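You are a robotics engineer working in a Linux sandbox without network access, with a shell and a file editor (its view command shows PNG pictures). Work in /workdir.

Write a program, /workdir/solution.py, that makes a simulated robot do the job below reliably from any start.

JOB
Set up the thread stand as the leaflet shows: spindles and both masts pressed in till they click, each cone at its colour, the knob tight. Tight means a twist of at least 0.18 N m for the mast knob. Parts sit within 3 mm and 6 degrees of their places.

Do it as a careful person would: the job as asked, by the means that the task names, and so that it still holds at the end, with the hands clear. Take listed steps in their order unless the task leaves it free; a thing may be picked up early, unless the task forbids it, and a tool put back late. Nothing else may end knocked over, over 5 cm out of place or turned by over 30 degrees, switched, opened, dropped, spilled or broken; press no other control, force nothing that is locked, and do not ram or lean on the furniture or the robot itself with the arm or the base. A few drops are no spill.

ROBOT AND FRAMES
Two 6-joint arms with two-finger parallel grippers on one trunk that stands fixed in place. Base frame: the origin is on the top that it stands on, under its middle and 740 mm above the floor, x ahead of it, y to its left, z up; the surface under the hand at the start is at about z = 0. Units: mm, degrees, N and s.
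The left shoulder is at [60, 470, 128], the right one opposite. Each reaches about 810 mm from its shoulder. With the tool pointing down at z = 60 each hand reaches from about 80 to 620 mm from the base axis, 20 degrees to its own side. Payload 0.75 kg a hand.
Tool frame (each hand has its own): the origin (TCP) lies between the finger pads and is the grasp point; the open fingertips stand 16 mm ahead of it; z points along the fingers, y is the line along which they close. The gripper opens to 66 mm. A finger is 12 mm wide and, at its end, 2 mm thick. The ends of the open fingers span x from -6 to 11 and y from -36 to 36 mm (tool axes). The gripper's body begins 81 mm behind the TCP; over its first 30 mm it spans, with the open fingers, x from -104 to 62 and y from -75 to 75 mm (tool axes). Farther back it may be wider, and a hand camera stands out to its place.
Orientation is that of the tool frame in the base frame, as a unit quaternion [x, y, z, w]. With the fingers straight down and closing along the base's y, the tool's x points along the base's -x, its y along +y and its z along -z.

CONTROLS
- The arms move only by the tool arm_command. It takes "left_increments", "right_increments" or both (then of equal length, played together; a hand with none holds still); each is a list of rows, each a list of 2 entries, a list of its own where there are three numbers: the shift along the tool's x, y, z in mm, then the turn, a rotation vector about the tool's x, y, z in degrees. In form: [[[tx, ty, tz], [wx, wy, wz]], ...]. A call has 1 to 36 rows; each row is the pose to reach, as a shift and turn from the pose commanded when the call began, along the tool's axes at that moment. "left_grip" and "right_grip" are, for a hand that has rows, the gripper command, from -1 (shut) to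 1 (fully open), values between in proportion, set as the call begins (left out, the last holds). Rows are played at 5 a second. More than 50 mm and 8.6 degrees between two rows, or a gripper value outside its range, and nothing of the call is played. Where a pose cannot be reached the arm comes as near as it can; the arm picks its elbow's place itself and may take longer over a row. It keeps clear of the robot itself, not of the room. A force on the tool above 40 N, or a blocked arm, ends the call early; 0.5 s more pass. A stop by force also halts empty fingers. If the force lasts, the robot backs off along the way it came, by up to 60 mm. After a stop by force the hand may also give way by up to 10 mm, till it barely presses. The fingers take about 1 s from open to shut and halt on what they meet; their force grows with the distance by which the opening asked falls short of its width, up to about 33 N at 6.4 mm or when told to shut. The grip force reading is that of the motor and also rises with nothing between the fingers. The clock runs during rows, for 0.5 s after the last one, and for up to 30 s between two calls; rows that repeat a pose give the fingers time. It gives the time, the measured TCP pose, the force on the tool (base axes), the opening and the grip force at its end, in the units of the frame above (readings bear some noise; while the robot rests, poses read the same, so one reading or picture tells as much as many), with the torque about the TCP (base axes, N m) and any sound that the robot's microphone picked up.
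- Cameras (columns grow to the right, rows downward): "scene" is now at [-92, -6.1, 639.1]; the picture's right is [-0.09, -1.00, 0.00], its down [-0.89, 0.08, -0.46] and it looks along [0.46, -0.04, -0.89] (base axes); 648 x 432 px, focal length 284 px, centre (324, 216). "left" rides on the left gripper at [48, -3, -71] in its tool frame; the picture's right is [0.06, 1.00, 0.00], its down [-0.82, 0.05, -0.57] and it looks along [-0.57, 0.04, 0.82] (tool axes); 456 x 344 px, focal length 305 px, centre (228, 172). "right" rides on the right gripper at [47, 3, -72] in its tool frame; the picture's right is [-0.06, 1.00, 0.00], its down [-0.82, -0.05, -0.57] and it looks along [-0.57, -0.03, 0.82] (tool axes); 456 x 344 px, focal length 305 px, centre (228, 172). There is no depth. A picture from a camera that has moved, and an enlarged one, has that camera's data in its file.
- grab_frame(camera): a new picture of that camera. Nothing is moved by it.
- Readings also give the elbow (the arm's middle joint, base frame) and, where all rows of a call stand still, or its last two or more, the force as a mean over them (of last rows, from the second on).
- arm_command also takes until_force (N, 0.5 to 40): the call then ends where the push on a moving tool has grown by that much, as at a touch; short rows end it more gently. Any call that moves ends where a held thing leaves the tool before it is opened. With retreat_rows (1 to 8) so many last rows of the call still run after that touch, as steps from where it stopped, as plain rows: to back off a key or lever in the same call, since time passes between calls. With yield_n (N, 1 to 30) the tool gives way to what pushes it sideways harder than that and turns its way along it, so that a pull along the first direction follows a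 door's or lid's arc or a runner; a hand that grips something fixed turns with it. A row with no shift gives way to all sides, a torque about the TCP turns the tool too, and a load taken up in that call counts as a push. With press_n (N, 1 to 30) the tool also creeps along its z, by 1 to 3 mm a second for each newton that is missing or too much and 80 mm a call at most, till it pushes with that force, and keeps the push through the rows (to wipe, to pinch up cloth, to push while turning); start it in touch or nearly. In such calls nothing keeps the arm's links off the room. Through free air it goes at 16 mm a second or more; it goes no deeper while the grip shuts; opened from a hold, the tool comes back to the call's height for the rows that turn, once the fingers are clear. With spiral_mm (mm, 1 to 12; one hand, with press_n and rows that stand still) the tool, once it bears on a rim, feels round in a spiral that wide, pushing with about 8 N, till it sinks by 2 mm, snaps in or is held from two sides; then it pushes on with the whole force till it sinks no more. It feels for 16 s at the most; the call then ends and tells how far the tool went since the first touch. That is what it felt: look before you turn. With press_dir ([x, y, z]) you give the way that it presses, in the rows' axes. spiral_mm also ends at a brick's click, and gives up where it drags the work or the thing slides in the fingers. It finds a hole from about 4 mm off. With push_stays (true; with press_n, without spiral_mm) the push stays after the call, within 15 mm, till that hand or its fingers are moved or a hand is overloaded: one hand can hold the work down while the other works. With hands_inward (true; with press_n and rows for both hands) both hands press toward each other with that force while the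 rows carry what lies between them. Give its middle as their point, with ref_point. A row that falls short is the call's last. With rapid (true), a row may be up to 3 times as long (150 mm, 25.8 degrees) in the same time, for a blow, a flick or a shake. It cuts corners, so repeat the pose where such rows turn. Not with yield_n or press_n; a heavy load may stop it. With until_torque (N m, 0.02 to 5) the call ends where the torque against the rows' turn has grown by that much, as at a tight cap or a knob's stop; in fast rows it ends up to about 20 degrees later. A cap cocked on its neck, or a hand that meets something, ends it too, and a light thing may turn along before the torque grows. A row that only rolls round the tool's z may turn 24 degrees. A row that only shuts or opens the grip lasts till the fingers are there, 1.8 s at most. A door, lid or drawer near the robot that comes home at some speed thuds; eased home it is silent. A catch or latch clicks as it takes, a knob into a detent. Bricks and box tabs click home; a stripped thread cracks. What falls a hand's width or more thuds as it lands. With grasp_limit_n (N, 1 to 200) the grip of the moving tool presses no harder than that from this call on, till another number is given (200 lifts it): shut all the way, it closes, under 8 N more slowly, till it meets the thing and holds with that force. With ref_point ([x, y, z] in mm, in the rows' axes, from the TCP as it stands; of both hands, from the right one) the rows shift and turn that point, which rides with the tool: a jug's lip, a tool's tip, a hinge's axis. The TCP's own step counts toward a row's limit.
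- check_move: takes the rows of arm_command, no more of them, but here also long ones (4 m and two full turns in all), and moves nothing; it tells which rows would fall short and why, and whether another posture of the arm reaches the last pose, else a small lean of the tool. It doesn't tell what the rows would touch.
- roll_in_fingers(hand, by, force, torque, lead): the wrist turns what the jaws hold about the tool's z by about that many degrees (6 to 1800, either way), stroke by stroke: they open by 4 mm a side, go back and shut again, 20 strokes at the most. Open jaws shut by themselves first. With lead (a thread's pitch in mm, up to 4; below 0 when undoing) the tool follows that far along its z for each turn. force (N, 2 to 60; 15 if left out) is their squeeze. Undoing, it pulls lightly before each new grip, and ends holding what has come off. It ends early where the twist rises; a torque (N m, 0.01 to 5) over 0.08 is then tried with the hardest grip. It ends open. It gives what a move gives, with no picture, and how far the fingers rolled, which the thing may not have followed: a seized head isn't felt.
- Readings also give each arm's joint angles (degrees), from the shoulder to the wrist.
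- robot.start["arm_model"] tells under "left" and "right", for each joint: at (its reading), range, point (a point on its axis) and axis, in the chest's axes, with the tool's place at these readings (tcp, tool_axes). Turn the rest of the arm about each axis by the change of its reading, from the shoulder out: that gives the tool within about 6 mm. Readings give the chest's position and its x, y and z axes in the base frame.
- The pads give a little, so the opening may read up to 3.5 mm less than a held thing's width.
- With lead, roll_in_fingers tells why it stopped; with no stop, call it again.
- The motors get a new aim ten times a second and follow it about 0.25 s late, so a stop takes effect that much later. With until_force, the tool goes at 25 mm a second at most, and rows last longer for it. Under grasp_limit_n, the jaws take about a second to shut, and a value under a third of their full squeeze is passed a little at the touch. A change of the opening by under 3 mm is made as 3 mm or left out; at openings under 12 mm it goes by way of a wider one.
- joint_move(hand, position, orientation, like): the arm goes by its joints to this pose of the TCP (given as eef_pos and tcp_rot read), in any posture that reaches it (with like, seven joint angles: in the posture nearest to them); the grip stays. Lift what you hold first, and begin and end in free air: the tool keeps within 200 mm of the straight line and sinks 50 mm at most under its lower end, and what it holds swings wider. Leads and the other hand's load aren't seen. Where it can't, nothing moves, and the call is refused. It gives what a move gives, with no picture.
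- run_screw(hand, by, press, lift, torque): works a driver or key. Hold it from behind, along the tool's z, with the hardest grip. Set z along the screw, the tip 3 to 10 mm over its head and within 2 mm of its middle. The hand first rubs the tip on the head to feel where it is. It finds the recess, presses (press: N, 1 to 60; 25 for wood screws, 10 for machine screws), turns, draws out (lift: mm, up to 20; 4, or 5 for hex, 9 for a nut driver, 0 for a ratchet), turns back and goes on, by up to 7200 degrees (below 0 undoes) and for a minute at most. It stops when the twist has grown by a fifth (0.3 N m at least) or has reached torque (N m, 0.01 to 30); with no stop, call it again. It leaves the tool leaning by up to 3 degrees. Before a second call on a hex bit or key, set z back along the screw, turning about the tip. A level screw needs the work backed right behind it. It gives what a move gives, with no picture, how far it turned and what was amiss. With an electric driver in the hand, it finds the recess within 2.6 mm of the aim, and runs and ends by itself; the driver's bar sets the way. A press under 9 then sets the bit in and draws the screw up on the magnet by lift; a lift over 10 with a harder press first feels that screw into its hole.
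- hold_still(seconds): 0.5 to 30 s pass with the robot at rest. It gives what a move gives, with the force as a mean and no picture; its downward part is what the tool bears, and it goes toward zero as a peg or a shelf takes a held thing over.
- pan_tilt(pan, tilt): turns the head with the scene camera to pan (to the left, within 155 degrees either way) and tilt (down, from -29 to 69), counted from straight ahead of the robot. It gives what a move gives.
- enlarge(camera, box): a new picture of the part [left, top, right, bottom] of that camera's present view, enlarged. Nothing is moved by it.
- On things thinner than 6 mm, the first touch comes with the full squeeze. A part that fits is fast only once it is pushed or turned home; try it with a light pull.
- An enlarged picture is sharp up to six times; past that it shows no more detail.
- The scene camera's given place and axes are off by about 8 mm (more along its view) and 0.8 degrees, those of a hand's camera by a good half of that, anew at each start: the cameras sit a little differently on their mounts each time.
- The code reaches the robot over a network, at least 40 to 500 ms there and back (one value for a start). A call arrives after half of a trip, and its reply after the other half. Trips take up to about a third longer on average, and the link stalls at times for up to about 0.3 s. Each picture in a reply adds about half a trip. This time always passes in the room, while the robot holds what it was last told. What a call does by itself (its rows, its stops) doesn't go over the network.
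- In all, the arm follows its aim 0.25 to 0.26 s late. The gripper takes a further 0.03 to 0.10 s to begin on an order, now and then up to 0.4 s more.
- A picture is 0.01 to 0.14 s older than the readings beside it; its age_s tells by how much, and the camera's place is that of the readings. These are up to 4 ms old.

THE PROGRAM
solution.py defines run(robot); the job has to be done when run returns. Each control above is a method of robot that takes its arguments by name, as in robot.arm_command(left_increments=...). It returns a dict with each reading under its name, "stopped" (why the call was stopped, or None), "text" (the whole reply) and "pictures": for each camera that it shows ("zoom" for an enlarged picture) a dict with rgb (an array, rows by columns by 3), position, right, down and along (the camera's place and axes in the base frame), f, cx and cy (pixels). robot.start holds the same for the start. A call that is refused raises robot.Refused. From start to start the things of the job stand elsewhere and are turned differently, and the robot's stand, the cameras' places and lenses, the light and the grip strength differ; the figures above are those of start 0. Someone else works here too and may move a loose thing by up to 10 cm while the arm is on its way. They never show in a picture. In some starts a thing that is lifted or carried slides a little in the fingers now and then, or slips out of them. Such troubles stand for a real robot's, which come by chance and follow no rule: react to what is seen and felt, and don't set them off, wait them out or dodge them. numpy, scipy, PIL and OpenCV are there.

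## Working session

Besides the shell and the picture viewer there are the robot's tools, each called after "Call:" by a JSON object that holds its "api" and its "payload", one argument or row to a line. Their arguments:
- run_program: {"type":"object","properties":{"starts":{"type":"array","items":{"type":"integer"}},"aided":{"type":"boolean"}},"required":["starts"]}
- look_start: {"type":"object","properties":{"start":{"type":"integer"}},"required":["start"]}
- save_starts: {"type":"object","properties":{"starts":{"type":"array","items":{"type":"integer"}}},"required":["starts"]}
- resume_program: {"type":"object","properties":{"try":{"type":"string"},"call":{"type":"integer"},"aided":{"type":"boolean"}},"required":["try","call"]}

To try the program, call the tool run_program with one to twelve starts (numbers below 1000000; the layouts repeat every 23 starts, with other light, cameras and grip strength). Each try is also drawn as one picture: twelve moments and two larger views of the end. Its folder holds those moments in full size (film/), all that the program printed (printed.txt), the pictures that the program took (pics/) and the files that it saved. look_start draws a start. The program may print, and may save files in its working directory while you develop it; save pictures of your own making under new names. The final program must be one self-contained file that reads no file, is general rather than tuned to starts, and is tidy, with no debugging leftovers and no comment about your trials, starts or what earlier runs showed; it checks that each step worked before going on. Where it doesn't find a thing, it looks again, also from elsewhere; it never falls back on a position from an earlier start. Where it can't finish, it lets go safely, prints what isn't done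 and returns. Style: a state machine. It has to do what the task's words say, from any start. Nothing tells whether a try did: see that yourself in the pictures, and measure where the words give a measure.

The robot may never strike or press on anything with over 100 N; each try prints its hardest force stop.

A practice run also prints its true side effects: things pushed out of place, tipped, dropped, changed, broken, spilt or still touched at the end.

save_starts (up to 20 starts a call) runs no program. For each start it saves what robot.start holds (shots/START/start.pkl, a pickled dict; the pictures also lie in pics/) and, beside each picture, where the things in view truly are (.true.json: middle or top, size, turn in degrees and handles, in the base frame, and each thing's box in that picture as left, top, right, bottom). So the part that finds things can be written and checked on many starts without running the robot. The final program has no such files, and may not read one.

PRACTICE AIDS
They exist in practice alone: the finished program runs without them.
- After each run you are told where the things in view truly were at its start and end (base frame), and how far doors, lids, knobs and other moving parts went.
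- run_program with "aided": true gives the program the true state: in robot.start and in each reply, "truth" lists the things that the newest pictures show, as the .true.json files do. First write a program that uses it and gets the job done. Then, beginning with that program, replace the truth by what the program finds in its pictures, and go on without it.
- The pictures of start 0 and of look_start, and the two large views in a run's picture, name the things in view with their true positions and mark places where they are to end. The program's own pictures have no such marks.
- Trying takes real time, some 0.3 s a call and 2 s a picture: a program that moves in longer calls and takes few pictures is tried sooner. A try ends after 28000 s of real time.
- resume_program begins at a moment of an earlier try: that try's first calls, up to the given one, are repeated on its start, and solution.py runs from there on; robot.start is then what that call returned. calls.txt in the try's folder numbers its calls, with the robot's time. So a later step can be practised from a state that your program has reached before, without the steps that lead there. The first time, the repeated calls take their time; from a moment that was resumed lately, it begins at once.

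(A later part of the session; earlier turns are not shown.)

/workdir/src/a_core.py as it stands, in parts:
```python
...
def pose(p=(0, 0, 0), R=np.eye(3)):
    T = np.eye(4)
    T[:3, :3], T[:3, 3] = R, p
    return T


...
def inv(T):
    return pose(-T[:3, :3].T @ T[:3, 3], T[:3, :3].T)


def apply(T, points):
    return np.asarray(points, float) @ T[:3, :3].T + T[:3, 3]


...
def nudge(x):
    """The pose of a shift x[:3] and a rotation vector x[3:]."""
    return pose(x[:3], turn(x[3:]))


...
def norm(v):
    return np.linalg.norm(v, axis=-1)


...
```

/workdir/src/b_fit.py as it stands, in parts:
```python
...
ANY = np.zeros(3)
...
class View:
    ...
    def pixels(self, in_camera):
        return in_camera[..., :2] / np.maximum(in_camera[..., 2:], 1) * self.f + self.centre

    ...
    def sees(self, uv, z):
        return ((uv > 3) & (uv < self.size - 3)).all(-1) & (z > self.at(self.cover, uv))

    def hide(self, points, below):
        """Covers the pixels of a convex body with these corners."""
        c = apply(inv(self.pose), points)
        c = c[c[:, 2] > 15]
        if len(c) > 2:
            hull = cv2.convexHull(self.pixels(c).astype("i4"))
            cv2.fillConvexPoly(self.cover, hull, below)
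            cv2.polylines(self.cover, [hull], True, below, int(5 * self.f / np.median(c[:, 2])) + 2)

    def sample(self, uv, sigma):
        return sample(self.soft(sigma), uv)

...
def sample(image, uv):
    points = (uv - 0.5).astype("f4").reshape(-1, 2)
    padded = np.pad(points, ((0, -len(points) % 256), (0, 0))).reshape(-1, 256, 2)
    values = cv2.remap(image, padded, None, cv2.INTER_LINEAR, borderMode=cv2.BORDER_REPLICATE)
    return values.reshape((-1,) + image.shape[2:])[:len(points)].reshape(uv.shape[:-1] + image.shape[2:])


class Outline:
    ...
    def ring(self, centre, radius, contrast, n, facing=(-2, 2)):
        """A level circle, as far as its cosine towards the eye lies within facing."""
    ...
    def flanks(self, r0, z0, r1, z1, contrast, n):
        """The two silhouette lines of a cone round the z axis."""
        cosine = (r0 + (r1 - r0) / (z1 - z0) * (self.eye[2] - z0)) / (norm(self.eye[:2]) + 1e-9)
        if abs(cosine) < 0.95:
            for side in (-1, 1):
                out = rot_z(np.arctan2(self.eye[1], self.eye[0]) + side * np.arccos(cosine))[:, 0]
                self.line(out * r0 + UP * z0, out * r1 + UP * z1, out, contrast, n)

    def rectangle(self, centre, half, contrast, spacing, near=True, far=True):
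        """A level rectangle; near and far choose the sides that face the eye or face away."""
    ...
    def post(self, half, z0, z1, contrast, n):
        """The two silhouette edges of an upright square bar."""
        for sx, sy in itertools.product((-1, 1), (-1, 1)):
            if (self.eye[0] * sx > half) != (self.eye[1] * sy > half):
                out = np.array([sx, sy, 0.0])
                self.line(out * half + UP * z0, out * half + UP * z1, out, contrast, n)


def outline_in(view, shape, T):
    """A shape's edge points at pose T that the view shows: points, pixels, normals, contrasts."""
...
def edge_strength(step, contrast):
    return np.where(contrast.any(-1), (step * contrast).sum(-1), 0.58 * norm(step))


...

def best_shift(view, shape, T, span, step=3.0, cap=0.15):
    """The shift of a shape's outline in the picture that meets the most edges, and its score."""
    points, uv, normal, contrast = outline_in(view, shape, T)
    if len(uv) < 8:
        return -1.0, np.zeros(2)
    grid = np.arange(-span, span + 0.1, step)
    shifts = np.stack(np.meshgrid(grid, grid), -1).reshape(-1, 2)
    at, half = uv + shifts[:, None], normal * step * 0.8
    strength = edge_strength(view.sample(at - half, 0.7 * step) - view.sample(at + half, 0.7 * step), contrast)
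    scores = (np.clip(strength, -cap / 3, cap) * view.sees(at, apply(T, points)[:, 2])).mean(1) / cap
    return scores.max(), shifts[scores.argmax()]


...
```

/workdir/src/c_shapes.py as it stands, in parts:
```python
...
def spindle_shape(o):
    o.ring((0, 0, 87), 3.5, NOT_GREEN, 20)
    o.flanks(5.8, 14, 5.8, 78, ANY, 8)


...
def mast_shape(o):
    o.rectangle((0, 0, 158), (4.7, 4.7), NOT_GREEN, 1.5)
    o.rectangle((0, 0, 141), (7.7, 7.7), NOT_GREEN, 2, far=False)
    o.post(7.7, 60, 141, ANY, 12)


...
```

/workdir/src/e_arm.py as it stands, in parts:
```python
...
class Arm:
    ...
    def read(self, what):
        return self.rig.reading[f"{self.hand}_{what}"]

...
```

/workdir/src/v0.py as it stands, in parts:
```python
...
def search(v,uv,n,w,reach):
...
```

```bash
cd /workdir; cat src/d_rig.py src/e_arm.py src/f_world.py
```

```text
# ---------------------------------------------------------------- calibration

class Calibration:
    """Estimates how the cameras and joints differ from their readings, and where the base is.

    Every picture of the base or of the open fingers gives that thing's pose relative to
    the camera; one least-squares problem makes all of them agree.
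    """

    SCENE = slice(0, 6)
    JOINTS = {"left": slice(6, 12), "right": slice(18, 24)}
    MOUNT = {"left": slice(12, 18), "right": slice(24, 30)}
    PRIOR = np.r_[9, 9, 12, [0.8 * DEG] * 3,
                  np.tile(np.r_[np.array([1.2, 0.5, 0.5, 3, 2, 2]) * DEG, 4, 4, 4, [0.45 * DEG] * 3], 2)]
    NOISE = np.r_[0.3, 0.3, 0.4, [0.08 * DEG] * 3]

    def __init__(self, start):
        self.x = np.zeros(len(self.PRIOR))
        self.sightings = []
        self.reported_mount = {hand: inv(read_pose(start, hand)) @ View(start["pictures"][hand], hand).reported
                               for hand in HANDS}

    def offsets(self, hand):
        return self.x[self.JOINTS[hand]]

    def mount(self, hand, x=None):
        return self.reported_mount[hand] @ nudge((self.x if x is None else x)[self.MOUNT[hand]])

    def camera(self, name, reported, x=None):
        """The true pose of a camera that reports this one."""
        x = self.x if x is None else x
        if name == "scene":
            return reported @ nudge(x[self.SCENE])
        q = inverse(name, reported @ inv(self.reported_mount[name]))
        return forward(name, q + x[self.JOINTS[name]]) @ self.mount(name, x)

    def base(self):
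        return flat(*self.x[-3:])

    def base_has_moved(self, guess):
        self.x = np.r_[self.x, guess[:2, 3], yaw_of(guess)]

    def add(self, view, fit, of_base=True):
        H = fit.information
        H = H - H @ np.linalg.solve(H + np.diag(self.NOISE ** -2), H)
        values, vectors = np.linalg.eigh(H)
        root = (vectors * np.sqrt(np.maximum(values, 0))).T
        name, reported, index = view.camera, view.reported, len(self.x) - 3
        camera_in_thing = inv(fit.pose) @ view.pose

        def misfit(x):
            if of_base:
                thing_in_camera = inv(self.camera(name, reported, x)) @ flat(*x[index:index + 3])
            else:
                thing_in_camera = inv(self.mount(name, x))
            return root @ twist(camera_in_thing @ thing_in_camera)
        own = np.r_[self.SCENE] if name == "scene" else np.r_[self.JOINTS[name], self.MOUNT[name]]
        columns = np.r_[own, index:index + 3]
        slopes = [(misfit(self.x + 1e-5 * np.eye(len(self.x))[c]) - misfit(self.x)) / 1e-5 for c in columns]
        self.sightings.append((misfit, columns, np.transpose(slopes)))

    def solve(self, rounds=4):
        n = len(self.PRIOR)
        prior = np.r_[self.PRIOR, np.tile([100, 100, 1], (len(self.x) - n) // 3)] ** -2.0
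        for _ in range(rounds):
            H, g = np.diag(prior), np.r_[prior[:n] * self.x[:n], np.zeros(len(self.x) - n)]
            for misfit, columns, J in self.sightings:
                r = misfit(self.x)
                weight = 1 / np.sqrt(1 + r @ r / 16)
                H[np.ix_(columns, columns)] += weight * J.T @ J
                g[columns] += weight * J.T @ r
            self.x = self.x - np.linalg.solve(H, g)
        log("calib", np.array([norm(s[0](self.x)) for s in self.sightings]).round(1))  #DEV


def read_pose(reading, hand):
    return pose(reading[hand + "_eef_pos"], Rotation.from_quat(reading[hand + "_tcp_rot"]).as_matrix())


# ---------------------------------------------------------------- the robot

class Rig:
    """The robot with its latest readings and its calibration."""

    def __init__(self, robot):
        self.robot, self.reading = robot, robot.start
        self.calibration = Calibration(robot.start)
        self.arms = {hand: Arm(self, hand) for hand in HANDS}

    def call(self, control, **arguments):
        try:
            reply = getattr(self.robot, control)(**arguments)
        except self.robot.Refused as refusal:
            raise Setback(f"{control} was refused: {refusal}")
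        if "left_eef_pos" in reply:
            self.reading = reply
        self.calls = getattr(self, "calls", 0) + 1  #DEV
        more = [l for l in reply["text"].split("\n") if not l.startswith(("left_", "right_", "chest", "head", "time", "left joints", "right joints", "stops so far"))]  #DEV
        if more and control not in ("grab_frame", "enlarge"): log("      #%d" % self.calls, control, more)  #DEV
        return reply

    def look(self, camera, box=None):
        """A new picture, enlarged to the box if one is given, with its camera's true pose."""
        if box is None:
            picture = self.call("grab_frame", camera=camera)["pictures"][camera]
        else:
            picture = self.call("enlarge", camera=camera, box=[int(b) for b in box])["pictures"]["zoom"]
        view = View(picture, camera)
        view.pose = self.calibration.camera(camera, view.reported)
        view.number = self.calls  #DEV
        return view


class Arm:
    """Moves a hand to true poses, allowing for its joints' offsets, sag and friction."""

    def __init__(self, rig, hand):
        self.rig, self.hand = rig, hand
        self.aim = self.read_joints() + joint_friction(hand, self.read_joints())[0]

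    def read(self, what):
        return self.rig.reading[f"{self.hand}_{what}"]

    def read_joints(self):
        return inverse(self.hand, read_pose(self.rig.reading, self.hand))

    def pose(self):
        return forward(self.hand, self.read_joints() + self.rig.calibration.offsets(self.hand))

    def opening(self):
        return self.read("gripper_width")

    def trailing(self):
        """For each joint, how far (-1 to 1) the aim has gone into the friction's dead band."""
        q = self.read_joints()
        sag, band = joint_friction(self.hand, q)
        return np.clip((self.aim - q - sag) / band, -1, 1)

    def aims(self, poses):
        """The joint aims that make the hand pass through these poses."""
        q, trailing, aims = self.read_joints(), self.trailing(), []
        for T in poses:
            wanted = inverse(self.hand, T)
            if wanted is None:
                raise Setback("a pose is out of reach")
            wanted = wanted - self.rig.calibration.offsets(self.hand)
            trailing = np.clip(trailing + (wanted - q) / (0.03 * DEG), -1, 1)
            q = wanted
            sag, band = joint_friction(self.hand, q)
            aims.append(q + sag + band * trailing)
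        return aims, trailing

    def command(self, aims, opening=None, **options):
        """Plays joint aims in one call and brings the estimate of the aim up to date."""
        to_start = inv(forward(self.hand, self.aim))
        rows = [twist(to_start @ forward(self.hand, aim)) for aim in aims]
        options[self.hand + "_increments"] = [[r[:3].tolist(), (r[3:] / DEG).tolist()] for r in rows]
        if opening is not None:
            options[self.hand + "_grip"] = float(np.clip(opening / 33 - 1, -1, 1))
        reply = self.rig.call("arm_command", **options)
        self.aim = aims[-1]
        return reply

    def resync(self, trailing):
        q = self.read_joints()
        sag, band = joint_friction(self.hand, q)
        self.aim = q + sag + band * trailing

    def follow(self, poses, **options):
        """Passes through poses in free air."""
        while poses:
            before = self.read_joints()
            aims, trailing = self.aims(poses[:30])
            poses = poses[30:]
            reply = self.command(self.in_steps(aims) + aims[-1:], **options)
            if reply["stopped"]:
                self.resync(0)
                raise Setback(f"the {self.hand} arm was stopped: {reply['stopped']}")
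            went_along = (self.read_joints() - before) * trailing > 0.3 * DEG
            self.resync(np.where(went_along, trailing, self.trailing()))

    def in_steps(self, aims):
        """These aims, with more between them where a step would be too long for one row."""
        steps = [self.aim]
        for aim in aims:
            step = twist(inv(forward(self.hand, steps[-1])) @ forward(self.hand, aim))
            n = int(max(norm(step[:3]) / 47, norm(step[3:]) / (8.1 * DEG))) + 1
            steps += list(np.linspace(steps[-1], aim, n + 1)[1:])
        return steps[1:]

    def glide(self, T, step=15.0, **options):
        self.follow(straight(self.pose(), T, step), **options)

    def settle(self, T, within=0.6, height=1.5, tries=5):
        """Corrects the hand's pose until it is at T."""
        for _ in range(tries):
            off = self.pose()
            log("      settle", off[:3, 3] - T[:3, 3], rotvec(off @ inv(T)) / DEG)  #DEV
            if gap(off, T) < within and abs(off[2, 3] - T[2, 3]) < height and norm(rotvec(inv(T) @ off)) < 0.6 * DEG:
                return
            self.follow([T, T])

    def haul(self, poses):
        """Passes through poses against a load, leaning into it by as much as the hand lags."""
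        lean = np.zeros(6)
        for i in range(0, len(poses), 3):
            self.aim = self.aim - lean
            aims, _ = self.aims(poses[i:i + 3])
            self.aim = self.aim + lean
            if i:
                lean = lean + 0.7 * (inverse(self.hand, poses[i - 1]) - inverse(self.hand, self.pose()))
            reply = self.command(self.in_steps([aim + lean for aim in aims]))
            log("      haul", self.pose()[:3, 3] - poses[i:i + 3][-1][:3, 3], lean / DEG, self.read("wrist_force"), self.read("moment"))  #DEV
            if reply["stopped"]:
                self.resync(0)
                return
        self.relax()

    def relax(self):
        """Takes the push off the hand where it stands."""
        q = self.read_joints()
        self.command(self.in_steps(np.linspace(self.aim, q + joint_friction(self.hand, q)[0], 4)[1:]))

    def set_opening(self, opening, rows=6, **options):
        self.command([self.aim] * rows, opening, **options)
        return self.opening()


# ---------------------------------------------------------------- what is where

# The robot's own fixed parts: the camera's pole and the two shoulders.
ROBOT = Kind("robot", None, (rod(55, 0, 15), rod(42, 0, 700, x=-5), *[
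    solid for x, y, _ in SHOULDER.values()
    for solid in (rod(108, 0, 22, x, y), rod(72, 0, 85, x, y), rod(55, 0, 170, x, y))]))

CELL = 3.0
GRID = np.stack(np.meshgrid(np.arange(-60, 780, CELL), np.arange(-630, 630, CELL), indexing="ij"), -1)


def level(z):
    """The grid of cells over the table, at height z."""
    return np.dstack([GRID, np.full(GRID.shape[:2], float(z))])


def cells(points):
    index = np.clip(np.round((points[..., :2] - GRID[0, 0]) / CELL), 0, np.array(GRID.shape[:2]) - 1).astype(int)
    return index[..., 0], index[..., 1]


def outside(solid, points):
    """How far points lie outside a solid, seen from above."""
    x, y, half_x, half_y, radius = solid[:5]
    return norm(np.maximum(np.abs(points[..., :2] - (x, y)) - (half_x, half_y), 0)) - radius


@dataclass(eq=False)
class Thing:
    kind: Kind
    pose: np.ndarray
    colour: str = None
    slot: tuple = None      # its place in the rack
    seat: float = None      # where along the base it has been fitted
    home: bool = False      # whether it has been pressed home or tightened there

    def __str__(self):
        return f"{self.colour} cone" if self.kind is CONE else self.kind.name

    def same(self, other):
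        return self is other or (other is not None and self.slot is not None and self.slot == other.slot)

    def share(self, view, colour):
        """How much of the thing's body has this colour in a view; NaN if it is out of view."""
        x, y, half_x, half_y, radius, bottom, top = self.kind.patch
        inner = skin((x, y, 0.6 * half_x, 0.6 * half_y, 0.6 * radius, bottom, top), 6.0)
        seen, hit = view.shows(colour, apply(self.pose, inner))
        return hit.sum() / seen.sum() if seen.mean() > 0.3 else np.nan

    def is_gone(self, view):
        return self.kind.patch is not None and self.share(view, "table") > 0.6

    def hide_in(self, view):
        for solid in sorted(self.kind.solids, key=lambda s: s[-1]):
            points = apply(self.pose, skin(solid))
            view.hide(points, points[:, 2].max() - 2)


def candidates(view, kind, colour, count, taken):
    """The likeliest poses of a thing of this colour standing on the table, with their scores."""
    heights = np.linspace(*kind.patch[-2:], 3)
    body = np.mean([view.shows(colour, level(z))[1] for z in heights], 0).astype("f4")
    table = np.max([view.shows("table", level(z))[1] for z in (0, *heights[1:])], 0).astype("f4")
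    body[taken] = 0
    half = int((norm(np.array(kind.patch[2:4])) + kind.patch[4] + 25) / CELL)
    around = np.dstack(np.mgrid[-half:half + 1, -half:half + 1]) * CELL
    yaws = [0.0] if kind.patch[4] else np.arange(0, 180, 4) * DEG
    scores = []
    for yaw in yaws:
        away = outside(kind.patch, around @ rot_z(yaw)[:2, :2])
        within, halo = (away <= 0).astype("f4"), ((away > 8) & (away < 20)).astype("f4")
        share = [cv2.filter2D(image, -1, kernel / kernel.sum(), borderType=cv2.BORDER_CONSTANT)
                 for image, kernel in ((body, within), (table, halo))]
        scores.append(share[0] * share[1])
    score, yaw, found = np.max(scores, 0), np.take(yaws, np.argmax(scores, 0)), []
    for _ in range(count):
        best = np.unravel_index(score.argmax(), score.shape)
        found.append((flat(*GRID[best], yaw[best]), score[best]))
        score[footprint(found[-1][0], [kind.patch], 25)] = 0
    return found


def footprint(T, solids, margin):
    """The cells that these solids cover at pose T."""
    mask = np.zeros(GRID.shape[:2], "u1")
    for solid in solids:
        cv2.fillConvexPoly(mask, cv2.convexHull(np.c_[cells(apply(T, skin(solid)))[::-1]].astype("i4")), 1)
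    return distance_to(mask) <= margin


def distance_to(mask):
    return cv2.distanceTransform((mask == 0).astype("u1"), cv2.DIST_L2, 5) * CELL


def fit_standing(view, kind, guess, shift=6.0, slack=0.0):
    """Fits a thing that stands on the table; slack allows for an uncalibrated camera."""
    yaws = {BASE: (0, 180), EXTENSION: (0, 22, 45, 67)}.get(kind, (0,))
    loose = spread(shift, 12 * slack, DEG * slack, 0.2 if kind is EXTENSION else 0.05 * bool(kind.sides))
    return max((Fit([view], kind.shape, guess @ flat(0, 0, yaw * DEG), loose) for yaw in yaws),
               key=lambda fit: fit.quality)


class World:
    """The things on the table as last seen, the parts fitted so far, and where there is room."""

    WANTED = [(BAR, "black", 1), *[(CONE, colour, 1) for colour in SEATS],
              (HOLDER, "black", 4), (KNOB, "red", 1), (EXTENSION, "black", 1)]

    def __init__(self):
        self.base = self.rack = None
        self.loose, self.fitted, self.slots = [], [], None
        self.bare = self.wall_distance = None

    def racked(self):
        return [Thing(kind, self.rack.pose @ pose((x, 0, z)), slot=(kind, x, z)) for kind, x, z in self.slots]

    def things(self):
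        return [self.base, self.rack, *self.racked(), *self.loose, *self.fitted]

    def obstacles(self, without=None):
        return Obstacles([t for t in self.things() if not t.same(without)], self.wall_distance)

    def move_base(self, T):
        for thing in self.fitted:
            thing.pose = T @ inv(self.base.pose) @ thing.pose
        self.base.pose = T

    def survey(self, view):
        """Finds everything in a picture of the whole table."""
        self.find_base(view)
        self.find_rack(view)
        self.bare = view.shows("table", level(0))[1]
        if self.wall_distance is None:
            self.find_walls(view)
        self.find_loose(view)

    def find_base(self, view):
        if self.base:
            for thing in self.fitted:
                thing.hide_in(view)
            fit = Fit([view], base_shape, self.base.pose, spread(5, yaw=0.03))
            view.cover[:] = -np.inf
            if fit.quality > 0.6:
                if norm(fit.pose - self.base.pose)[:2].max() > 3:
                    self.move_base(fit.pose)
                return
        guess, score = candidates(view, BASE, "white", 1, self.taken([]))[0]
        fit = fit_standing(view, BASE, guess, slack=not self.base)
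        log("base", score, fit.quality, fit.pose[:3, 3])  #DEV
        if score < 0.3 or fit.quality < 0.4:
            raise Setback("the base was not found")
        self.base = self.base or Thing(BASE, np.eye(4), "white")
        self.move_base(flat(*view.on_plane(view.project(apply(fit.pose, UP * 20)), 20)[:2], yaw_of(fit.pose)))

    def find_rack(self, view):
        guess, score = candidates(view, RACK, "wood", 1, self.taken([self.base]))[0]
        if score < 0.4:
            if self.rack is None:
                raise Setback("the rack was not found")
            return
        ways = [fit_standing(view, RACK, guess).pose @ flat(0, 0, yaw) for yaw in (0, np.pi)]
        if self.rack is None:
            self.slots = list(RACK_SLOTS)
            _, x, z = RACK_SLOTS[-1]
            merits = [best_shift(view, mast_shape, T @ pose((x, 0, z)), 12, 1.5)[0] for T in ways]
            log("rack ways", merits)  #DEV
        else:
            merits = [T[:3, 0] @ self.rack.pose[:3, 0] for T in ways]
        self.rack = Thing(RACK, ways[np.argmax(merits)], "wood")

    def find_walls(self, view):
        """Whatever is pale and large beyond the parts is a wall or the leaflet's stand."""
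        pale = view.shows("white", level(0))[1] & (GRID[..., 0] > 380) & (GRID[..., 1] > -250)
        pale &= ~footprint(self.base.pose, BASE.solids, 35)
        pale = distance_to(distance_to(~pale) > 18) <= 18
        pale = distance_to(distance_to(pale) > 70) > 70
        self.wall_distance = distance_to(np.maximum.accumulate(pale, 0))

    def taken(self, things):
        return np.any([footprint(t.pose, t.kind.solids, 5) for t in (Thing(ROBOT, np.eye(4)), *things)], 0)

    def find_loose(self, view):
        """Brings the loose parts up to date; one that is not seen stays unless its place is bare."""
        found, taken = [], self.taken([self.base, self.rack])
        for kind, colour, count in self.WANTED:
            count -= sum(t.kind is kind and t.colour == colour for t in self.fitted)
            seen = []
            for guess, score in candidates(view, kind, colour, count + 1, taken) if count else ():
                fit = fit_standing(view, kind, guess)
                if score > (0.62 if colour == "black" else 0.3) and fit.quality > 0.45:
                    seen.append((score * fit.quality, Thing(kind, fit.pose, colour)))
            log("   seen", kind.name, colour, [(round(float(s), 2), t.pose[:2, 3].round().tolist()) for s, t in seen])  #DEV
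            seen = [thing for _, thing in sorted(seen, key=lambda s: -s[0])]
            seen += [t for t in self.loose if t.kind is kind and t.colour == colour and not t.is_gone(view)
                     and all(gap(t.pose, other.pose) > 35 for other in seen)]
            found += seen[:count]
            taken |= self.taken(seen[:count])
        self.loose = found


class Obstacles:
    """Tells how far points are from the robot's fixed parts, the walls and some things."""

    LEAN = 0.4      # the leaflet leans back, which leaves more room higher up

    def __init__(self, things, wall_distance):
        self.wall_distance = wall_distance
        solids = [(t.pose @ pose((x, y, (bottom + top) / 2)), (half_x, half_y, (top - bottom) / 2), radius)
                  for t in (Thing(ROBOT, np.eye(4)), *things)
                  for x, y, half_x, half_y, radius, bottom, top in t.kind.solids]
        self.frames, self.half, self.radius = (np.array(column, "f4") for column in zip(*solids))
        self.extent = (np.abs(self.frames[:, :3, :3]) @ self.half[..., None])[..., 0] + self.radius[:, None]

    def clearance(self, points, enough=50.0):
        low, high = points.min(0), points.max(0)
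        near = (np.abs(self.frames[:, :3, 3] - (low + high) / 2) < self.extent + (high - low) / 2 + enough).all(1)
        frames, half = self.frames[near], self.half[near, None]
        d = np.maximum(np.abs((points.astype("f4") - frames[:, None, :3, 3]) @ frames[:, :3, :3]) - half, 0)
        side = np.hypot(d[..., 0], d[..., 1]) - self.radius[near, None]
        solids = np.where(d[..., 2] > 0, np.hypot(np.maximum(side, 0), d[..., 2]), side).min(initial=enough)
        return min(solids, self.wall_distance[cells(points - points[:, 2:] * (self.LEAN, 0, 0))].min() - 3)
```

```bash
cd /workdir; cat t_sim.py t_plan.py off.py t_col.py build.py; ls; ls exp runs | head -120
```

```text
from t_plan import *
import traceback
def sim(s,verbose=False):
    w=load(s);at=dict(PARK);out=[];t0=time.time();worst=0
    def go(hand,T,opening,obs,load=None):
        other='left' if hand=='right' else 'right'
        if at[other] is not PARK[other]: find_route(other,at[other],PARK[other],50,w.obstacles());at[other]=PARK[other]
        r=find_route(hand,at[hand],T,opening,obs,load);n=length([at[hand]]+r);at[hand]=T
        if n>1500: out.append(f'[long {n:.0f}]')
    def do(c):
        th=c.thing;k=th.kind;G=th.pose@holding(k,c.pick_spin,c.tilt)
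        go(c.hand,backed(G,stand_off(k)),wide_for(k),w.obstacles())
        at[c.hand]=shifted(G,UP*c.rise_at_pick());H=holding(k,0,c.tilt);D=c.goal@holding(k,c.place_spin,c.tilt)
        go(c.hand,shifted(D,UP*c.rise_at_goal()),k.width,w.obstacles(th),apply(inv(H),k.skin))
        at[c.hand]=backed(D,stand_off(k))
        if th.slot: w.slots.remove(th.slot);th.slot=None
        else: w.loose.remove(th)
        th.pose=c.goal;th.seat=c.seat;(w.loose if c.seat is None else w.fitted).append(th)
        out.append(f"{'>' if c.seat is None else ''}{k.name.split()[-1][:3]}{c.hand[0].upper()}{c.tilt/DEG:.0f}"+(f'({c.cost:.1f})' if c.cost>2.5 else ''))
        if c.seat is not None and k in (SPINDLE,MAST):
            h,T=plan_press(apply(th.pose,UP*k.height),HEADINGS,w.obstacles(th));go(h,shifted(T,UP*14),0,w.obstacles())
            if h!='right' or T[2,2]>-.999: out.append(f'p{h[0]}{np.arccos(-T[2,2])/DEG:.0f}')
    try:
        m=plan_move(w)
        for th in m.in_the_way: do(plan_set_aside(w,th,m.end,m.swept()))
        for p in m.pulls:
            go(p.hand,backed(p.poses[0]@p.grip,45),66,w.obstacles());old=footprint(w.base.pose,BASE.solids,15);w.move_base(p.poses[-1]);at[p.hand]=backed(p.poses[-1]@p.grip,30);w.bare|=old;out.append('pull'+p.hand[0])
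        n=0
        while (k:=due(w)) and n<30:
            n+=1;things=[t for t in w.racked()+w.loose if t.kind is k]
            if not things: out.append('missing '+k.name);break
            c=plan_fitting(w,things);w.bare|=footprint(c.thing.pose,c.thing.kind.solids,10);do(c)
    except Setback as e: out.append('FAIL '+str(e))
    except Exception: traceback.print_exc()
    print(s,'%.0fs'%(time.time()-t0),*out,flush=True);return w
if __name__=='__main__':
    for s in map(int,sys.argv[1:]): sim(s)
from t_col import *
import off,time,sys
off.LOG=open('/dev/null','w')
def world_of(s):
    if s in S: v=mosaic(s)
    else: v=View(start(s)['pictures']['scene'],'scene'); v=View({**start(s)['pictures']['scene'],'rgb':cv2.resize(v.rgb,None,fx=3,fy=3,interpolation=cv2.INTER_CUBIC),'f':v.f*3,'cx':972,'cy':648},'scene')
    w=World()
    tr=truth(s);P=lambda t:flat(*t['centre'][:2],t['yaw']*DEG)
    by=lambda n:[t for t in tr if t['name'].endswith(n)]
    w.base=Thing(BASE,P(by('base')[0])@pose((0,3.5,0)),'white'); w.rack=Thing(RACK,P(by('lower mast')[0])@pose((-77,0,0)),'wood'); w.slots=list(RACK_SLOTS)
    w.bare=v.shows('table',level(0))[1];w.find_walls(v);w.find_loose(v)
    if s not in S: w.bare|=(GRID[...,0]>380)&(GRID[...,0]<730)&(GRID[...,1]<0)&(GRID[...,1]>-540)&v.shows('black',level(0))[1]
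    old=w.loose;cols=list(SEATS);w.loose=[t for t in old if t.kind is KNOB]
    for k in (HOLDER,BAR,EXTENSION): w.loose+=[Thing(k,P(t),'black') for t in by(k.name)]
    cones=by('overlock cone')
    for t in old:
        if t.kind is CONE and cones:
            c=min(cones,key=lambda c:gap(P(c),t.pose));cones.remove(c);cols.remove(t.colour);w.loose.append(Thing(CONE,P(c),t.colour))
    w.loose+=[Thing(CONE,P(c),k) for c,k in zip(cones,cols)]
    if s not in S:
        w.wall_distance=np.maximum(w.wall_distance,0)
    return w
def picture(w,move=None,extra=()):
    img=np.dstack([w.bare*120,w.bare*160,w.bare*120]).astype('u1');img[w.wall_distance==0]=(255,255,255)
    if move and move.poses: img[move.swept()]=(200,200,120); img[footprint(move.end,BASE.solids,0)]=(0,120,255)
    for th in w.things():
        m=footprint(th.pose,th.kind.solids,0)
        if th.kind is BASE: m=m&(distance_to(~m)<5)
        img[m]=(255,0,0) if move and th in move.in_the_way else (40,40,40)
    for k,T in extra: img[footprint(T,k.solids,0)]=(255,0,255)
    return np.ascontiguousarray(img[::-1,::-1][30:,15:-15])
if __name__=='__main__':
    if not os.path.exists('worlds.pkl'):
        W={}
        for s in range(23):
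            w=world_of(s);W[s]=(w.bare,w.wall_distance,[(t.kind.name,t.pose,t.colour) for t in [w.base,w.rack]+w.loose])
        pickle.dump(W,open('worlds.pkl','wb'))
def load(s):
    bare,wall,th=pickle.load(open('worlds.pkl','rb'))[s];K={k.name:k for k in ORDER+(BASE,RACK)};w=World();w.bare,w.wall_distance=bare,wall
    th=[Thing(K[n],T,c) for n,T,c in th];w.base,w.rack,w.loose,w.slots=th[0],th[1],th[2:],list(RACK_SLOTS);return w
if __name__=='__main__':
    tiles=[]
    for s in range(23):
        w=load(s);t=time.time();extra=[]
        try: m=plan_move(w)
        except Setback as e: print(s,e);tiles.append(picture(w));continue
        t1=time.time()-t;img_things=[(t,t.pose) for t in w.loose];txt=''
        for th in m.in_the_way:
            c=plan_set_aside(w,th,m.end,m.swept())
            if c: th.pose=c.goal;extra.append((th.kind,c.goal));txt+=f' {th}:{c.hand[0]}{c.cost:.1f}'+('' if can_be_fitted(w,th,c.goal,m.end) else '(relay)')
            else: txt+=f' {th}:NONE'
        for th,T in img_things: th.pose=T
        print(s,'%.1fs %.1fs'%(t1,time.time()-t-t1),'cost %.1f'%m.cost,[(p.hand[0],int(gap(p.poses[0]@p.grip,p.poses[-1]@p.grip))) for p in m.pulls],txt)
        img=picture(w,m,extra);cv2.putText(img,str(s),(4,20),0,.7,(255,0,0),2);tiles.append(cv2.resize(img,None,fx=.8,fy=.8,interpolation=cv2.INTER_AREA))
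    save('view/m.png',tiles,5)
"""offline: load the program's modules"""
import glob as _g
from tl import loadpic,save,pickle,glob,json,os
__name__='offline'
for _f in sorted(_g.glob('/workdir/src/[a-z]_*.py')): exec(compile(open(_f).read(),_f,'exec'))
def draw(v,shape,T,img=None,col=(255,0,0),k=1):
    img=cv2.resize(v.rgb,None,fx=k,fy=k,interpolation=cv2.INTER_CUBIC) if img is None else img
    for p in outline_in(v,shape,T)[1]*k: cv2.circle(img,(int((p[0]-.5)*16),int((p[1]-.5)*16)),13,col,-1,cv2.LINE_AA,4)
    return img
def start(s): return pickle.load(open(f'/workdir/shots/{s}/start.pkl','rb'))
def truth(s): return json.load(open(f'/workdir/shots/{s}/pics/000_scene.true.json'))['things']
from off import *
def mosaic(s):
    P=[loadpic(f'runs/022_start{s}/pics/0{i}_zoom.png') for i in range(10,16)]
    p=dict(P[0]); p['rgb']=np.vstack([np.hstack([q['rgb'] for q in P[k:k+3]]) for k in (0,3)]); return View(p,'scene')
S=(2,4,7,9,11,13,16,17,18,21)
if __name__=='__main__' and len(__import__('sys').argv)>1:
  for s in S:
    v=mosaic(s); L=np.log(cv2.GaussianBlur(v.rgb.astype('f4'),(0,0),1.5)+10)
    g=(L[...,1]-(L[...,0]+L[...,2])/2>.12)&(abs(L[...,0]-L[...,2])<.5); ref=np.median(L[g],0); D=L-ref
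    F=np.dstack([D[...,0]-D[...,1],D[...,2]-D[...,1],D.mean(-1)])
    print(s,np.exp(ref)-10,'table',np.percentile(F[g],[2,98],axis=0).T.ravel())
    out=[]
    for t in truth(s):
        x,y,_=t['centre'];n=t['name']
        if n in('overlock cone','thread stand base','cone holder'):
            u=v.project(np.array([x,y+(100 if 'base' in n and abs(abs(t['yaw'])-90)<30 else 0),40 if 'over' in n else 12.])).astype(int); r=7
            out.append((n[-4:],np.median(F[u[1]-r:u[1]+r,u[0]-r:u[0]+r].reshape(-1,3),0)))
    print('   ',*[f'{n}{c}' for n,c in sorted(out,key=lambda o:(o[0],o[1][0]))[:5]],[f'{c}' for n,c in out if n=='lder'][0])
"""build.py [exp/main.py ...] [--final] : concatenates src modules (+ experiment) into solution.py"""
import sys,glob
final='--final' in sys.argv
files=sorted(glob.glob('/workdir/src/[a-z]_*.py'))+[a for a in sys.argv[1:] if not a.startswith('--')]
text=''.join(open(f).read() for f in files)
if final: text=''.join(l for l in text.splitlines(True) if '#DEV' not in l)
compile(text,'solution.py','exec')
open('/workdir/solution.py','w').write(text); print(len(text.splitlines()),'lines')
build.py
cal.pkl
cal2.pkl
exp
geo.py
mont.py
mounts.pkl
off.py
ov.py
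pics
pnp.pkl
pnp2.pkl
runs
shots
solution.py
src
start0
t1.py
t_base.py
t_cal.py
t_cal2.py
t_col.py
t_fin.py
t_fric.py
t_geo.py
t_geo2.py
t_grip.py
t_kin.py
t_list.py
t_plan.py
t_sim.py
t_sur.py
t_top.py
t_wall.py
tl.py
view
worlds.pkl
exp:
e1.py
e10.py
e11.py
e2.py
e3.py
e4.py
e5.py
e6.py
e7.py
e8.py
e9.py
lib0.py
s1.py

runs:
002_start1
004_start0
005_start0
006_start0
006_start12
006_start23
006_start3
007_start0
008_start0
008_start5
009_start0
010_start0
011_start0
012_start0
013_start0
014_start0
015_start0
016_start0
017_start0
018_start0
019_start0
020_start0
021_start0
022_start11
022_start13
022_start16
022_start17
022_start18
022_start2
022_start21
022_start4
022_start7
022_start9
```

```bash
cd /workdir; cat exp/lib0.py; echo ------; cat exp/e11.py; echo -----; cat exp/s1.py
```

```text
# ---- experiment helpers, start 0
import pickle
X0=np.array([0.0, 0.0, 0.0, 0.0, 0.0, 0.0, -0.01992, 0.00175, 0.00325, 0.06295, 0.02699, -0.01935, -1.29013, 1.57094, 0.48743, -0.00176, -0.00339, -0.00586, 0.012, 0.00101, -0.00499, -0.02028, 0.01748, -0.03788, 1.54501, -3.70421, -3.99889, 0.00422, 0.0042, 0.00373, 293.36252, -3.44515, -1.56822])
def rig0(robot):
    Calibration.__init__=lambda self,start:setattr(self,'sightings',[])
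    rig=Rig(robot); rig.calibration.x=X0.copy()
    rig.calibration.reported_mount=pickle.load(open('/workdir/cal2.pkl','rb'))[0][1]
    return rig
def TD(x,y,z,h,t=0): return tool_down((x,y,z),h*DEG,t*DEG)
def st(a,tag=''):
    T=a.pose(); log('#%d'%a.rig.calls,tag,a.hand,'t',a.rig.reading['time'],T[:3,3],'head %.1f'%(heading_of(T)/DEG),'z',T[:3,2]/DEG,'w',a.opening(),a.read('gripper_force'),'F',a.read('wrist_force'),'M',a.read('moment'))
def over(a,T,h=220):
    P=a.pose()
    if P[2,3]<h-5: a.glide(pose([P[0,3],P[1,3],h],P[:3,:3]),25)
    a.glide(pose([T[0,3],T[1,3],h],T[:3,:3]),35); a.glide(T,20); a.settle(T)
def press(a,n,rows=10,**k):
    d=a.pose()[:3,:3].T@-UP
    r=a.command([a.aim]*rows,press_n=n,press_dir=d.tolist(),**k); a.resync(0); st(a,'press'); return r
STIFF=np.array([200,350,350,100,150,50])
def jac(hand,q):
    T=forward(hand,q);J=[]
    for i in range(6):
        T2=forward(hand,q+1e-6*np.eye(6)[i]);J.append(np.r_[(T2[:3,3]-T[:3,3])/1000,rotvec(T2@inv(T))]/1e-6)
    return np.array(J).T
def push(a,F,q=None,rows=6,**k):
    q=a.read_joints() if q is None else q
    tau=jac(a.hand,q+a.rig.calibration.offsets(a.hand)).T@np.r_[0,0,-F,0,0,0]
    sag,band=joint_friction(a.hand,q)
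    aim=q+sag+band*np.clip(tau/1.5,-1,1)+tau/STIFF
    r=a.command(list(np.linspace(a.aim,aim,4)[1:])+[aim]*(rows-3),**k)
    if r['stopped']: a.resync(0)
    st(a,'push %g'%F); log('      tau',tau,'dq',(a.aim-a.read_joints()-sag)/DEG,'read tau',-jac(a.hand,a.read_joints()).T@np.r_[a.read('wrist_force'),a.read('moment')])
    return r
def unpush(a):
    q=a.read_joints(); sag,band=joint_friction(a.hand,q)
    a.command(list(np.linspace(a.aim,q+sag,4)[1:]))

def touch(a,T,F=5,step=4):
    aims,tr=a.aims(straight(a.pose(),T,step)); r=a.command(a.in_steps(aims),until_force=F)
    if r['stopped']: a.resync(0)
    st(a,'touch'); return r
def darkmask(v):
    m=cv2.GaussianBlur(v.rgb.max(-1),(0,0),1.5)<60
    n,l=cv2.connectedComponents(m.astype('u1')); keep=np.isin(l,[a for a in set(l[-1])|set(l[200:,0])|set(l[200:,-1]) if a])
    return cv2.dilate(keep.astype('u1'),np.ones((11,11)))>0
def findbase(rig,h,B,yaws=range(-24,25,3)):
    v=rig.look(h); v.hidden=darkmask(v); best=None
    for y in yaws:
        f=Fit([v],base_shape,B@flat(0,0,y*DEG),spread(15,yaw=.05),reaches=(24,16,12,8,5,3,2,2))
        if best is None or f.count>best.count: best=f
    log('base',best.pose[:2,3],yaw_of(best.pose)/DEG,best.quality,best.count); return best.pose
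def ramp(a,F,rows=10):
    q=a.read_joints(); J=jac(a.hand,q+a.rig.calibration.offsets(a.hand))
    tau=J.T@(np.r_[0,0,-F,0,0,0]+np.r_[a.read('wrist_force'),0,0,0]*1)
    sag,band=joint_friction(a.hand,q); tr=a.trailing()
    aim=a.aim+tau/STIFF+band*(np.array([0,1,1,0,0,0])-tr)*np.array([0,1,1,0,0,0])
    r=a.command(list(np.linspace(a.aim,aim,rows+1)[1:])+[aim]*2)
    if r['stopped']: a.resync(0)
    st(a,'ramp %g'%F); log('     ',{k:v for k,v in r.items() if not k.startswith(('left','right','chest','head p','text','pict','time'))})
    return r
def presshome(R,T,top):
    P=pose([T[0,3],T[1,3],top+16+12],T[:3,:3]); R.glide(P,10); R.set_opening(0); R.settle(P)
    R.glide(shifted(P,(0,0,-10.5)),3); st(R,'over top'); R.rig.look('right')
    aim=R.aim
    for F in (15,6,5,4,3,3,2,2):
        r=ramp(R,F,6) if F==15 else more(R,F)
        if 'heard' in r or r['stopped']: break
    R.relax(); R.glide(shifted(P,(0,0,5)),6); st(R,'off')
def more(a,F,rows=4):
    q=a.read_joints(); J=jac(a.hand,q+a.rig.calibration.offsets(a.hand)); f=a.read('wrist_force')
    aim=a.aim+J.T@np.r_[.5*f[0],.5*f[1],-F,0,0,0]/STIFF
    r=a.command(list(np.linspace(a.aim,aim,rows+1)[1:])+[aim]*2)
    if r['stopped']: a.resync(0)
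    st(a,'more %g'%F); log('     ',{k:v for k,v in r.items() if not k.startswith(('left','right','chest','head p','text','pict','time'))}); return r
def lower(a,T,depths):
    for d in depths:
        aims,_=a.aims(straight(a.pose(),shifted(T,(0,0,-d)),4)); a.command(a.in_steps(aims)+aims[-1:]); st(a,'lower to %.1f'%(T[2,3]-d))
        if a.pose()[2,3]-(T[2,3]-d)>5: break
------
def knob(o):
    o.ring((0,0,16),15,RED,32,(-2,-.1));o.ring((0,0,.7),15,RED,32,(.2,2));o.ring((0,0,18),13.06,ANY,32)
def roll(a,to,step=23,**k):
    n=int(abs(to*DEG-a.aim[5])/(step*DEG))+1; end=a.aim.copy(); end[5]=to*DEG; q0=a.read_joints()[5]; 
    r=a.command(list(np.linspace(a.aim,end,n+1)[1:]),**k)
    if r['stopped']: a.aim[5]=a.read_joints()[5]
    st(a,'roll %.0f lag %.2f'%((a.read_joints()[5]-q0)/DEG,(a.aim[5]-a.read_joints()[5])/DEG)); return r
def run(robot):
    rig=rig0(robot); L,R=rig.arms['left'],rig.arms['right']
    B=flat(275.37,-36.09,-83.77*DEG)
    def see():
        v=rig.look('right'); f=Fit([v],knob,flat(B[0,3],B[1,3],0,257),spread(2,5)); log('knob',f.pose[:3,3],f.quality)
    for k in range(6):
        roll(R,-150); T=pose([274.4,-35.7,278],tool_down((0,0,0),heading_of(R.pose()))[:3,:3]); R.settle(T,1,1.5,4); see()
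        R.set_opening(0,4); st(R,'grip')
        r=roll(R,150,12,until_torque=.15)
        if r['stopped']: break
        R.set_opening(42,3)
    for k in range(12): roll(R,R.aim[5]/DEG+1.0,1)
    for k in range(3): roll(R,R.aim[5]/DEG+5,2)
    R.relax(); R.set_opening(42,3); see()
    R.glide(shifted(R.pose(),(0,0,14)),5);rig.look('right')
-----
def TD(x,y,z,h,t=0): return tool_down((x,y,z),h*DEG,t*DEG)
def run(robot):
    rig=Rig(robot); L,R=rig.arms['left'],rig.arms['right']
    rig.call('pan_tilt',pan=0,tilt=58)
    rig.look('left');rig.look('right')
    L.glide(TD(330,440,300,-10),35); R.glide(TD(300,-450,260,10),35)
    rig.look('left');rig.look('right')
    rig.look('scene')
    for r in (72,216):
        for c in (0,216,432): rig.look('scene',[c,r,c+216,r+144])
    L.glide(TD(300,200,230,-90),35); v=rig.look('scene'); u=v.project(np.array([300,200,290.])); rig.look('scene',[u[0]-90,u[1]-60,u[0]+90,u[1]+60])
    log(L.pose().tolist())
```

```bash
cd /workdir; cat tl.py mont.py; ls runs/022_start2 runs/022_start2/pics | head -50; head -30 runs/022_start2/calls.txt | cut -c1-200; df -h . | tail -1; nproc; cat runs/016_start0/log.txt 2>/dev/null | grep -E "ramp|more|snap" | cut -c1-220 | head -24
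```

```text
"""offline helpers"""
import json,pickle,glob,os,numpy as np,cv2
from scipy.spatial.transform import Rotation as Rot
np.set_printoptions(precision=2,suppress=True,linewidth=170)
def loadpic(f):
    d=json.load(open(f.replace('.png','.json')))
    for k in('position','right','down','along'): d[k]=np.array(d[k])
    d['rgb']=cv2.imread(f)[...,::-1].copy(); return d
def back(p,u,v,z):
    d=p['along']+p['right']*(u-p['cx'])/p['f']+p['down']*(v-p['cy'])/p['f']
    return p['position']+d*(z-p['position'][2])/d[2]
def save(name,tiles,cols):
    h=max(t.shape[0] for t in tiles);w=max(t.shape[1] for t in tiles)
    M=np.zeros((h*((len(tiles)+cols-1)//cols),w*cols,3),'u1')
    for k,t in enumerate(tiles): M[k//cols*h:k//cols*h+t.shape[0],k%cols*w:k%cols*w+t.shape[1]]=t
    cv2.imwrite(name,M[...,::-1])
import sys
from PIL import Image
# usage: mont.py out cols scale files...
out,cols,sc=sys.argv[1],int(sys.argv[2]),float(sys.argv[3]); fs=sys.argv[4:]
ims=[Image.open(f).convert('RGB') for f in fs]
ims=[i.resize((int(i.width*sc),int(i.height*sc)),Image.LANCZOS) for i in ims]
w=max(i.width for i in ims);h=max(i.height for i in ims)
M=Image.new('RGB',(w*cols,h*((len(ims)+cols-1)//cols)))
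for k,i in enumerate(ims): M.paste(i,((k%cols)*w,(k//cols)*h))
M.save(out)
runs/022_start2:
calls.txt
film
film.png
log.txt
pics
printed.txt
solution.py

runs/022_start2/pics:
000_left.json
000_left.png
000_right.json
000_right.png
000_scene.json
000_scene.png
002_left.json
002_left.png
003_right.json
003_right.png
007_left.json
007_left.png
008_right.json
008_right.png
009_scene.json
009_scene.png
010_zoom.json
010_zoom.png
011_zoom.json
011_zoom.png
012_zoom.json
012_zoom.png
013_zoom.json
013_zoom.png
014_zoom.json
014_zoom.png
015_zoom.json
015_zoom.png
018_scene.json
018_scene.png
019_zoom.json
019_zoom.png
1 1.2 s pan_tilt
2 1.5 s grab_frame
3 1.9 s grab_frame
4 6.5 s arm_command
5 9.7 s arm_command
6 10.0 s grab_frame
7 10.4 s grab_frame
8 10.8 s grab_frame
9 11.3 s enlarge
10 11.7 s enlarge
11 12.2 s enlarge
12 12.6 s enlarge
13 13.1 s enlarge
14 13.5 s enlarge
15 18.2 s arm_command
16 18.5 s grab_frame
17 18.9 s enlarge
/dev/vda        252G  1.7G   80G   3% /
2
#7 ramp 15 right t 310.4 [277.74 -35.25 186.51] head 6.0 z [ -0.18   0.36 -57.29] w 0.0 24.3 F [-0.4, -1.1, 12.5] M [-0.12, -0.03, -0.01]
#8 more 6 right t 312.1 [277.94 -34.94 186.32] head 6.0 z [ -0.06   0.36 -57.29] w 0.0 24.1 F [1.2, 2.5, 20.0] M [-0.14, 0.12, 0.01]
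      #9 arm_command ['heard: snap']
#9 more 5 right t 313.9 [277.84 -35.14 185.42] head 6.0 z [ -0.06   0.36 -57.29] w 0.0 24.3 F [-0.3, -0.5, 22.1] M [-0.01, 0.02, -0.02]
      {'stopped': None, 'heard': 'snap', 'stops so far': '2, the hardest at 40 N'}
```

```bash
cd /workdir; python3 - <<'EOF'
import re
s=open('src/b_fit.py').read()
a=s.index("def best_shift("); 
s=s[:a]+'''def search(view, shape, T, spans, about=None, step=3.0, cap=0.15):
    """The pose near T at which a shape's outline meets the most edges, and its score.

    spans tells how far it may be shifted along and turned about the axes of the frame about.
    """
    about = T if about is None else about
    outline = outline_in(view, shape, T)
    points, uv, normal, contrast = (column[::len(column) // 130 + 1] for column in outline)
    if len(uv) < 8:
        return T, -1.0
    local, to_camera = apply(inv(about) @ T, points), inv(view.pose) @ about
    travels = [np.median(norm(view.pixels(apply(to_camera @ nudge(x), local)) - uv)) for x in np.diag(spans)]
    counts = np.round(np.array(travels) / step)
    nudges = np.array(list(itertools.product(*[np.arange(-n, n + 1) / max(n, 1) for n in counts]))) * spans
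    moved = local @ Rotation.from_rotvec(-nudges[:, 3:]).as_matrix() + nudges[:, None, :3]
    at, half = view.pixels(apply(to_camera, moved)), normal * step * 0.8
    strength = edge_strength(view.sample(at - half, 0.7 * step) - view.sample(at + half, 0.7 * step), contrast)
    scores = (np.clip(strength, -cap / 3, cap) * view.sees(at, apply(T, points)[:, 2])).mean(1) / cap
    return about @ nudge(nudges[scores.argmax()]) @ inv(about) @ T, scores.max()
'''
s=s.replace('''            hull = cv2.convexHull(self.pixels(c).astype("i4"))
            cv2.fillConvexPoly(self.cover, hull, below)
            cv2.polylines(self.cover, [hull], True, below, int(5 * self.f / np.median(c[:, 2])) + 2)
''','''            hull, mask = cv2.convexHull(self.pixels(c).astype("i4")), np.zeros(self.cover.shape, "u1")
            cv2.fillConvexPoly(mask, hull, 1)
            cv2.polylines(mask, [hull], True, 1, int(2 * margin * self.f / np.median(c[:, 2])) + 2)
            np.maximum(self.cover, below, out=self.cover, where=mask > 0)
''').replace("def hide(self, points, below):","def hide(self, points, below=np.inf, margin=2.5):")
open('src/b_fit.py','w').write(s)

s=open('src/c_shapes.py').read()
s=s.replace('''    o.flanks(5.8, 14, 5.8, 78, ANY, 8)
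''','''    o.ring((0, 0, 10), 5.8, ANY, 16, facing=(0.3, 2))
    o.flanks(5.8, 14, 5.8, 78, ANY, 12)
''').replace('''    o.post(7.7, 60, 141, ANY, 12)
''','''    o.post(7.7, 5, 141, ANY, 20)
    o.rectangle((0, 0, 0), (7.7, 7.7), ANY, 3, far=False)
''')
open('src/c_shapes.py','w').write(s)

s=open('src/f_world.py').read()
s=s.replace("merits = [best_shift(view, mast_shape, T @ pose((x, 0, z)), 12, 1.5)[0] for T in ways]",
 "merits = [search(view, mast_shape, T @ pose((x, 0, z)), (8, 8, 0, 0, 0, 0), step=1.5)[1] for T in ways]")
s=s.replace('''        for solid in sorted(self.kind.solids, key=lambda s: s[-1]):
''','''        for solid in self.kind.solids:
''')
open('src/f_world.py','w').write(s)
EOF
cat t_sur.py; python3 t_sur.py 2>&1 | grep -E "rack ways|Error|error" | head -20
```

```text
from t_col import *
import off,time,sys
off.LOG=sys.stdout if 'v' in sys.argv else open('/dev/null','w')
tiles=[];W={}
for s in S:
    v=mosaic(s);t=time.time();w=World();w.survey(v);W[s]=w
    tr=truth(s);err=[]
    for th in w.things():
        c=[np.array(x['centre'][:2]) for x in tr if x['name'].endswith(th.kind.name)]
        if c: err.append(min((p-th.pose[:2,3] for p in c),key=norm))
    err=np.array(err);print(s,'%.1fs'%(time.time()-t),len(w.loose),'err',err.mean(0),np.abs(err-err.mean(0)).max(0))
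    img=np.dstack([w.bare*120,w.bare*160,w.bare*120]).astype('u1');img[w.wall_distance==0]=(255,255,255)
    for th in w.things(): img[footprint(th.pose,th.kind.solids,0)]=(255,0,0) if th.kind is not MAST else (0,0,255)
    tiles.append(img[::-1,::-1])
save('view/m.png',tiles,4)
```

```bash
cd /workdir; OMP_NUM_THREADS=1 python3 t_sur.py v 2>&1 | grep -E "rack ways|Error|error|err " | cut -c1-150 | head -24
```

```text
rack ways [np.float64(0.2288821236713341), np.float64(0.6447001803528379)]
2 5.2s 11 err [-7.79  4.68] [4.71 6.64]
rack ways [np.float64(0.2654745473353951), np.float64(0.563315660154654)]
4 5.0s 11 err [-8.98  4.76] [4.79 3.43]
rack ways [np.float64(0.21160920646593528), np.float64(0.6732372673676797)]
7 5.1s 11 err [10.72  2.51] [5.74 7.23]
rack ways [np.float64(0.1666809438072421), np.float64(0.6502469024207029)]
9 5.1s 11 err [2.52 0.83] [2.58 4.6 ]
rack ways [np.float64(0.21188752805227762), np.float64(0.5714550750054144)]
11 5.1s 11 err [-0.77  6.52] [4.84 6.35]
rack ways [np.float64(0.19081642045811922), np.float64(0.609517656101121)]
13 5.1s 11 err [14.11  6.87] [5.88 9.37]
rack ways [np.float64(0.1850964051774807), np.float64(0.6514790204940019)]
16 5.2s 11 err [-0.61  0.96] [7.08 7.34]
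rack ways [np.float64(0.17100186405220522), np.float64(0.6509211973666593)]
17 4.9s 10 err [-7.11  9.33] [3.88 4.03]
rack ways [np.float64(0.19496057051130466), np.float64(0.6542787916958333)]
18 4.8s 11 err [-10.1    3.23] [1.4  3.93]
rack ways [np.float64(0.2271206035692659), np.float64(0.45677474048678524)]
21 4.8s 11 err [-3.33 -1.36] [13.48  5.78]
```

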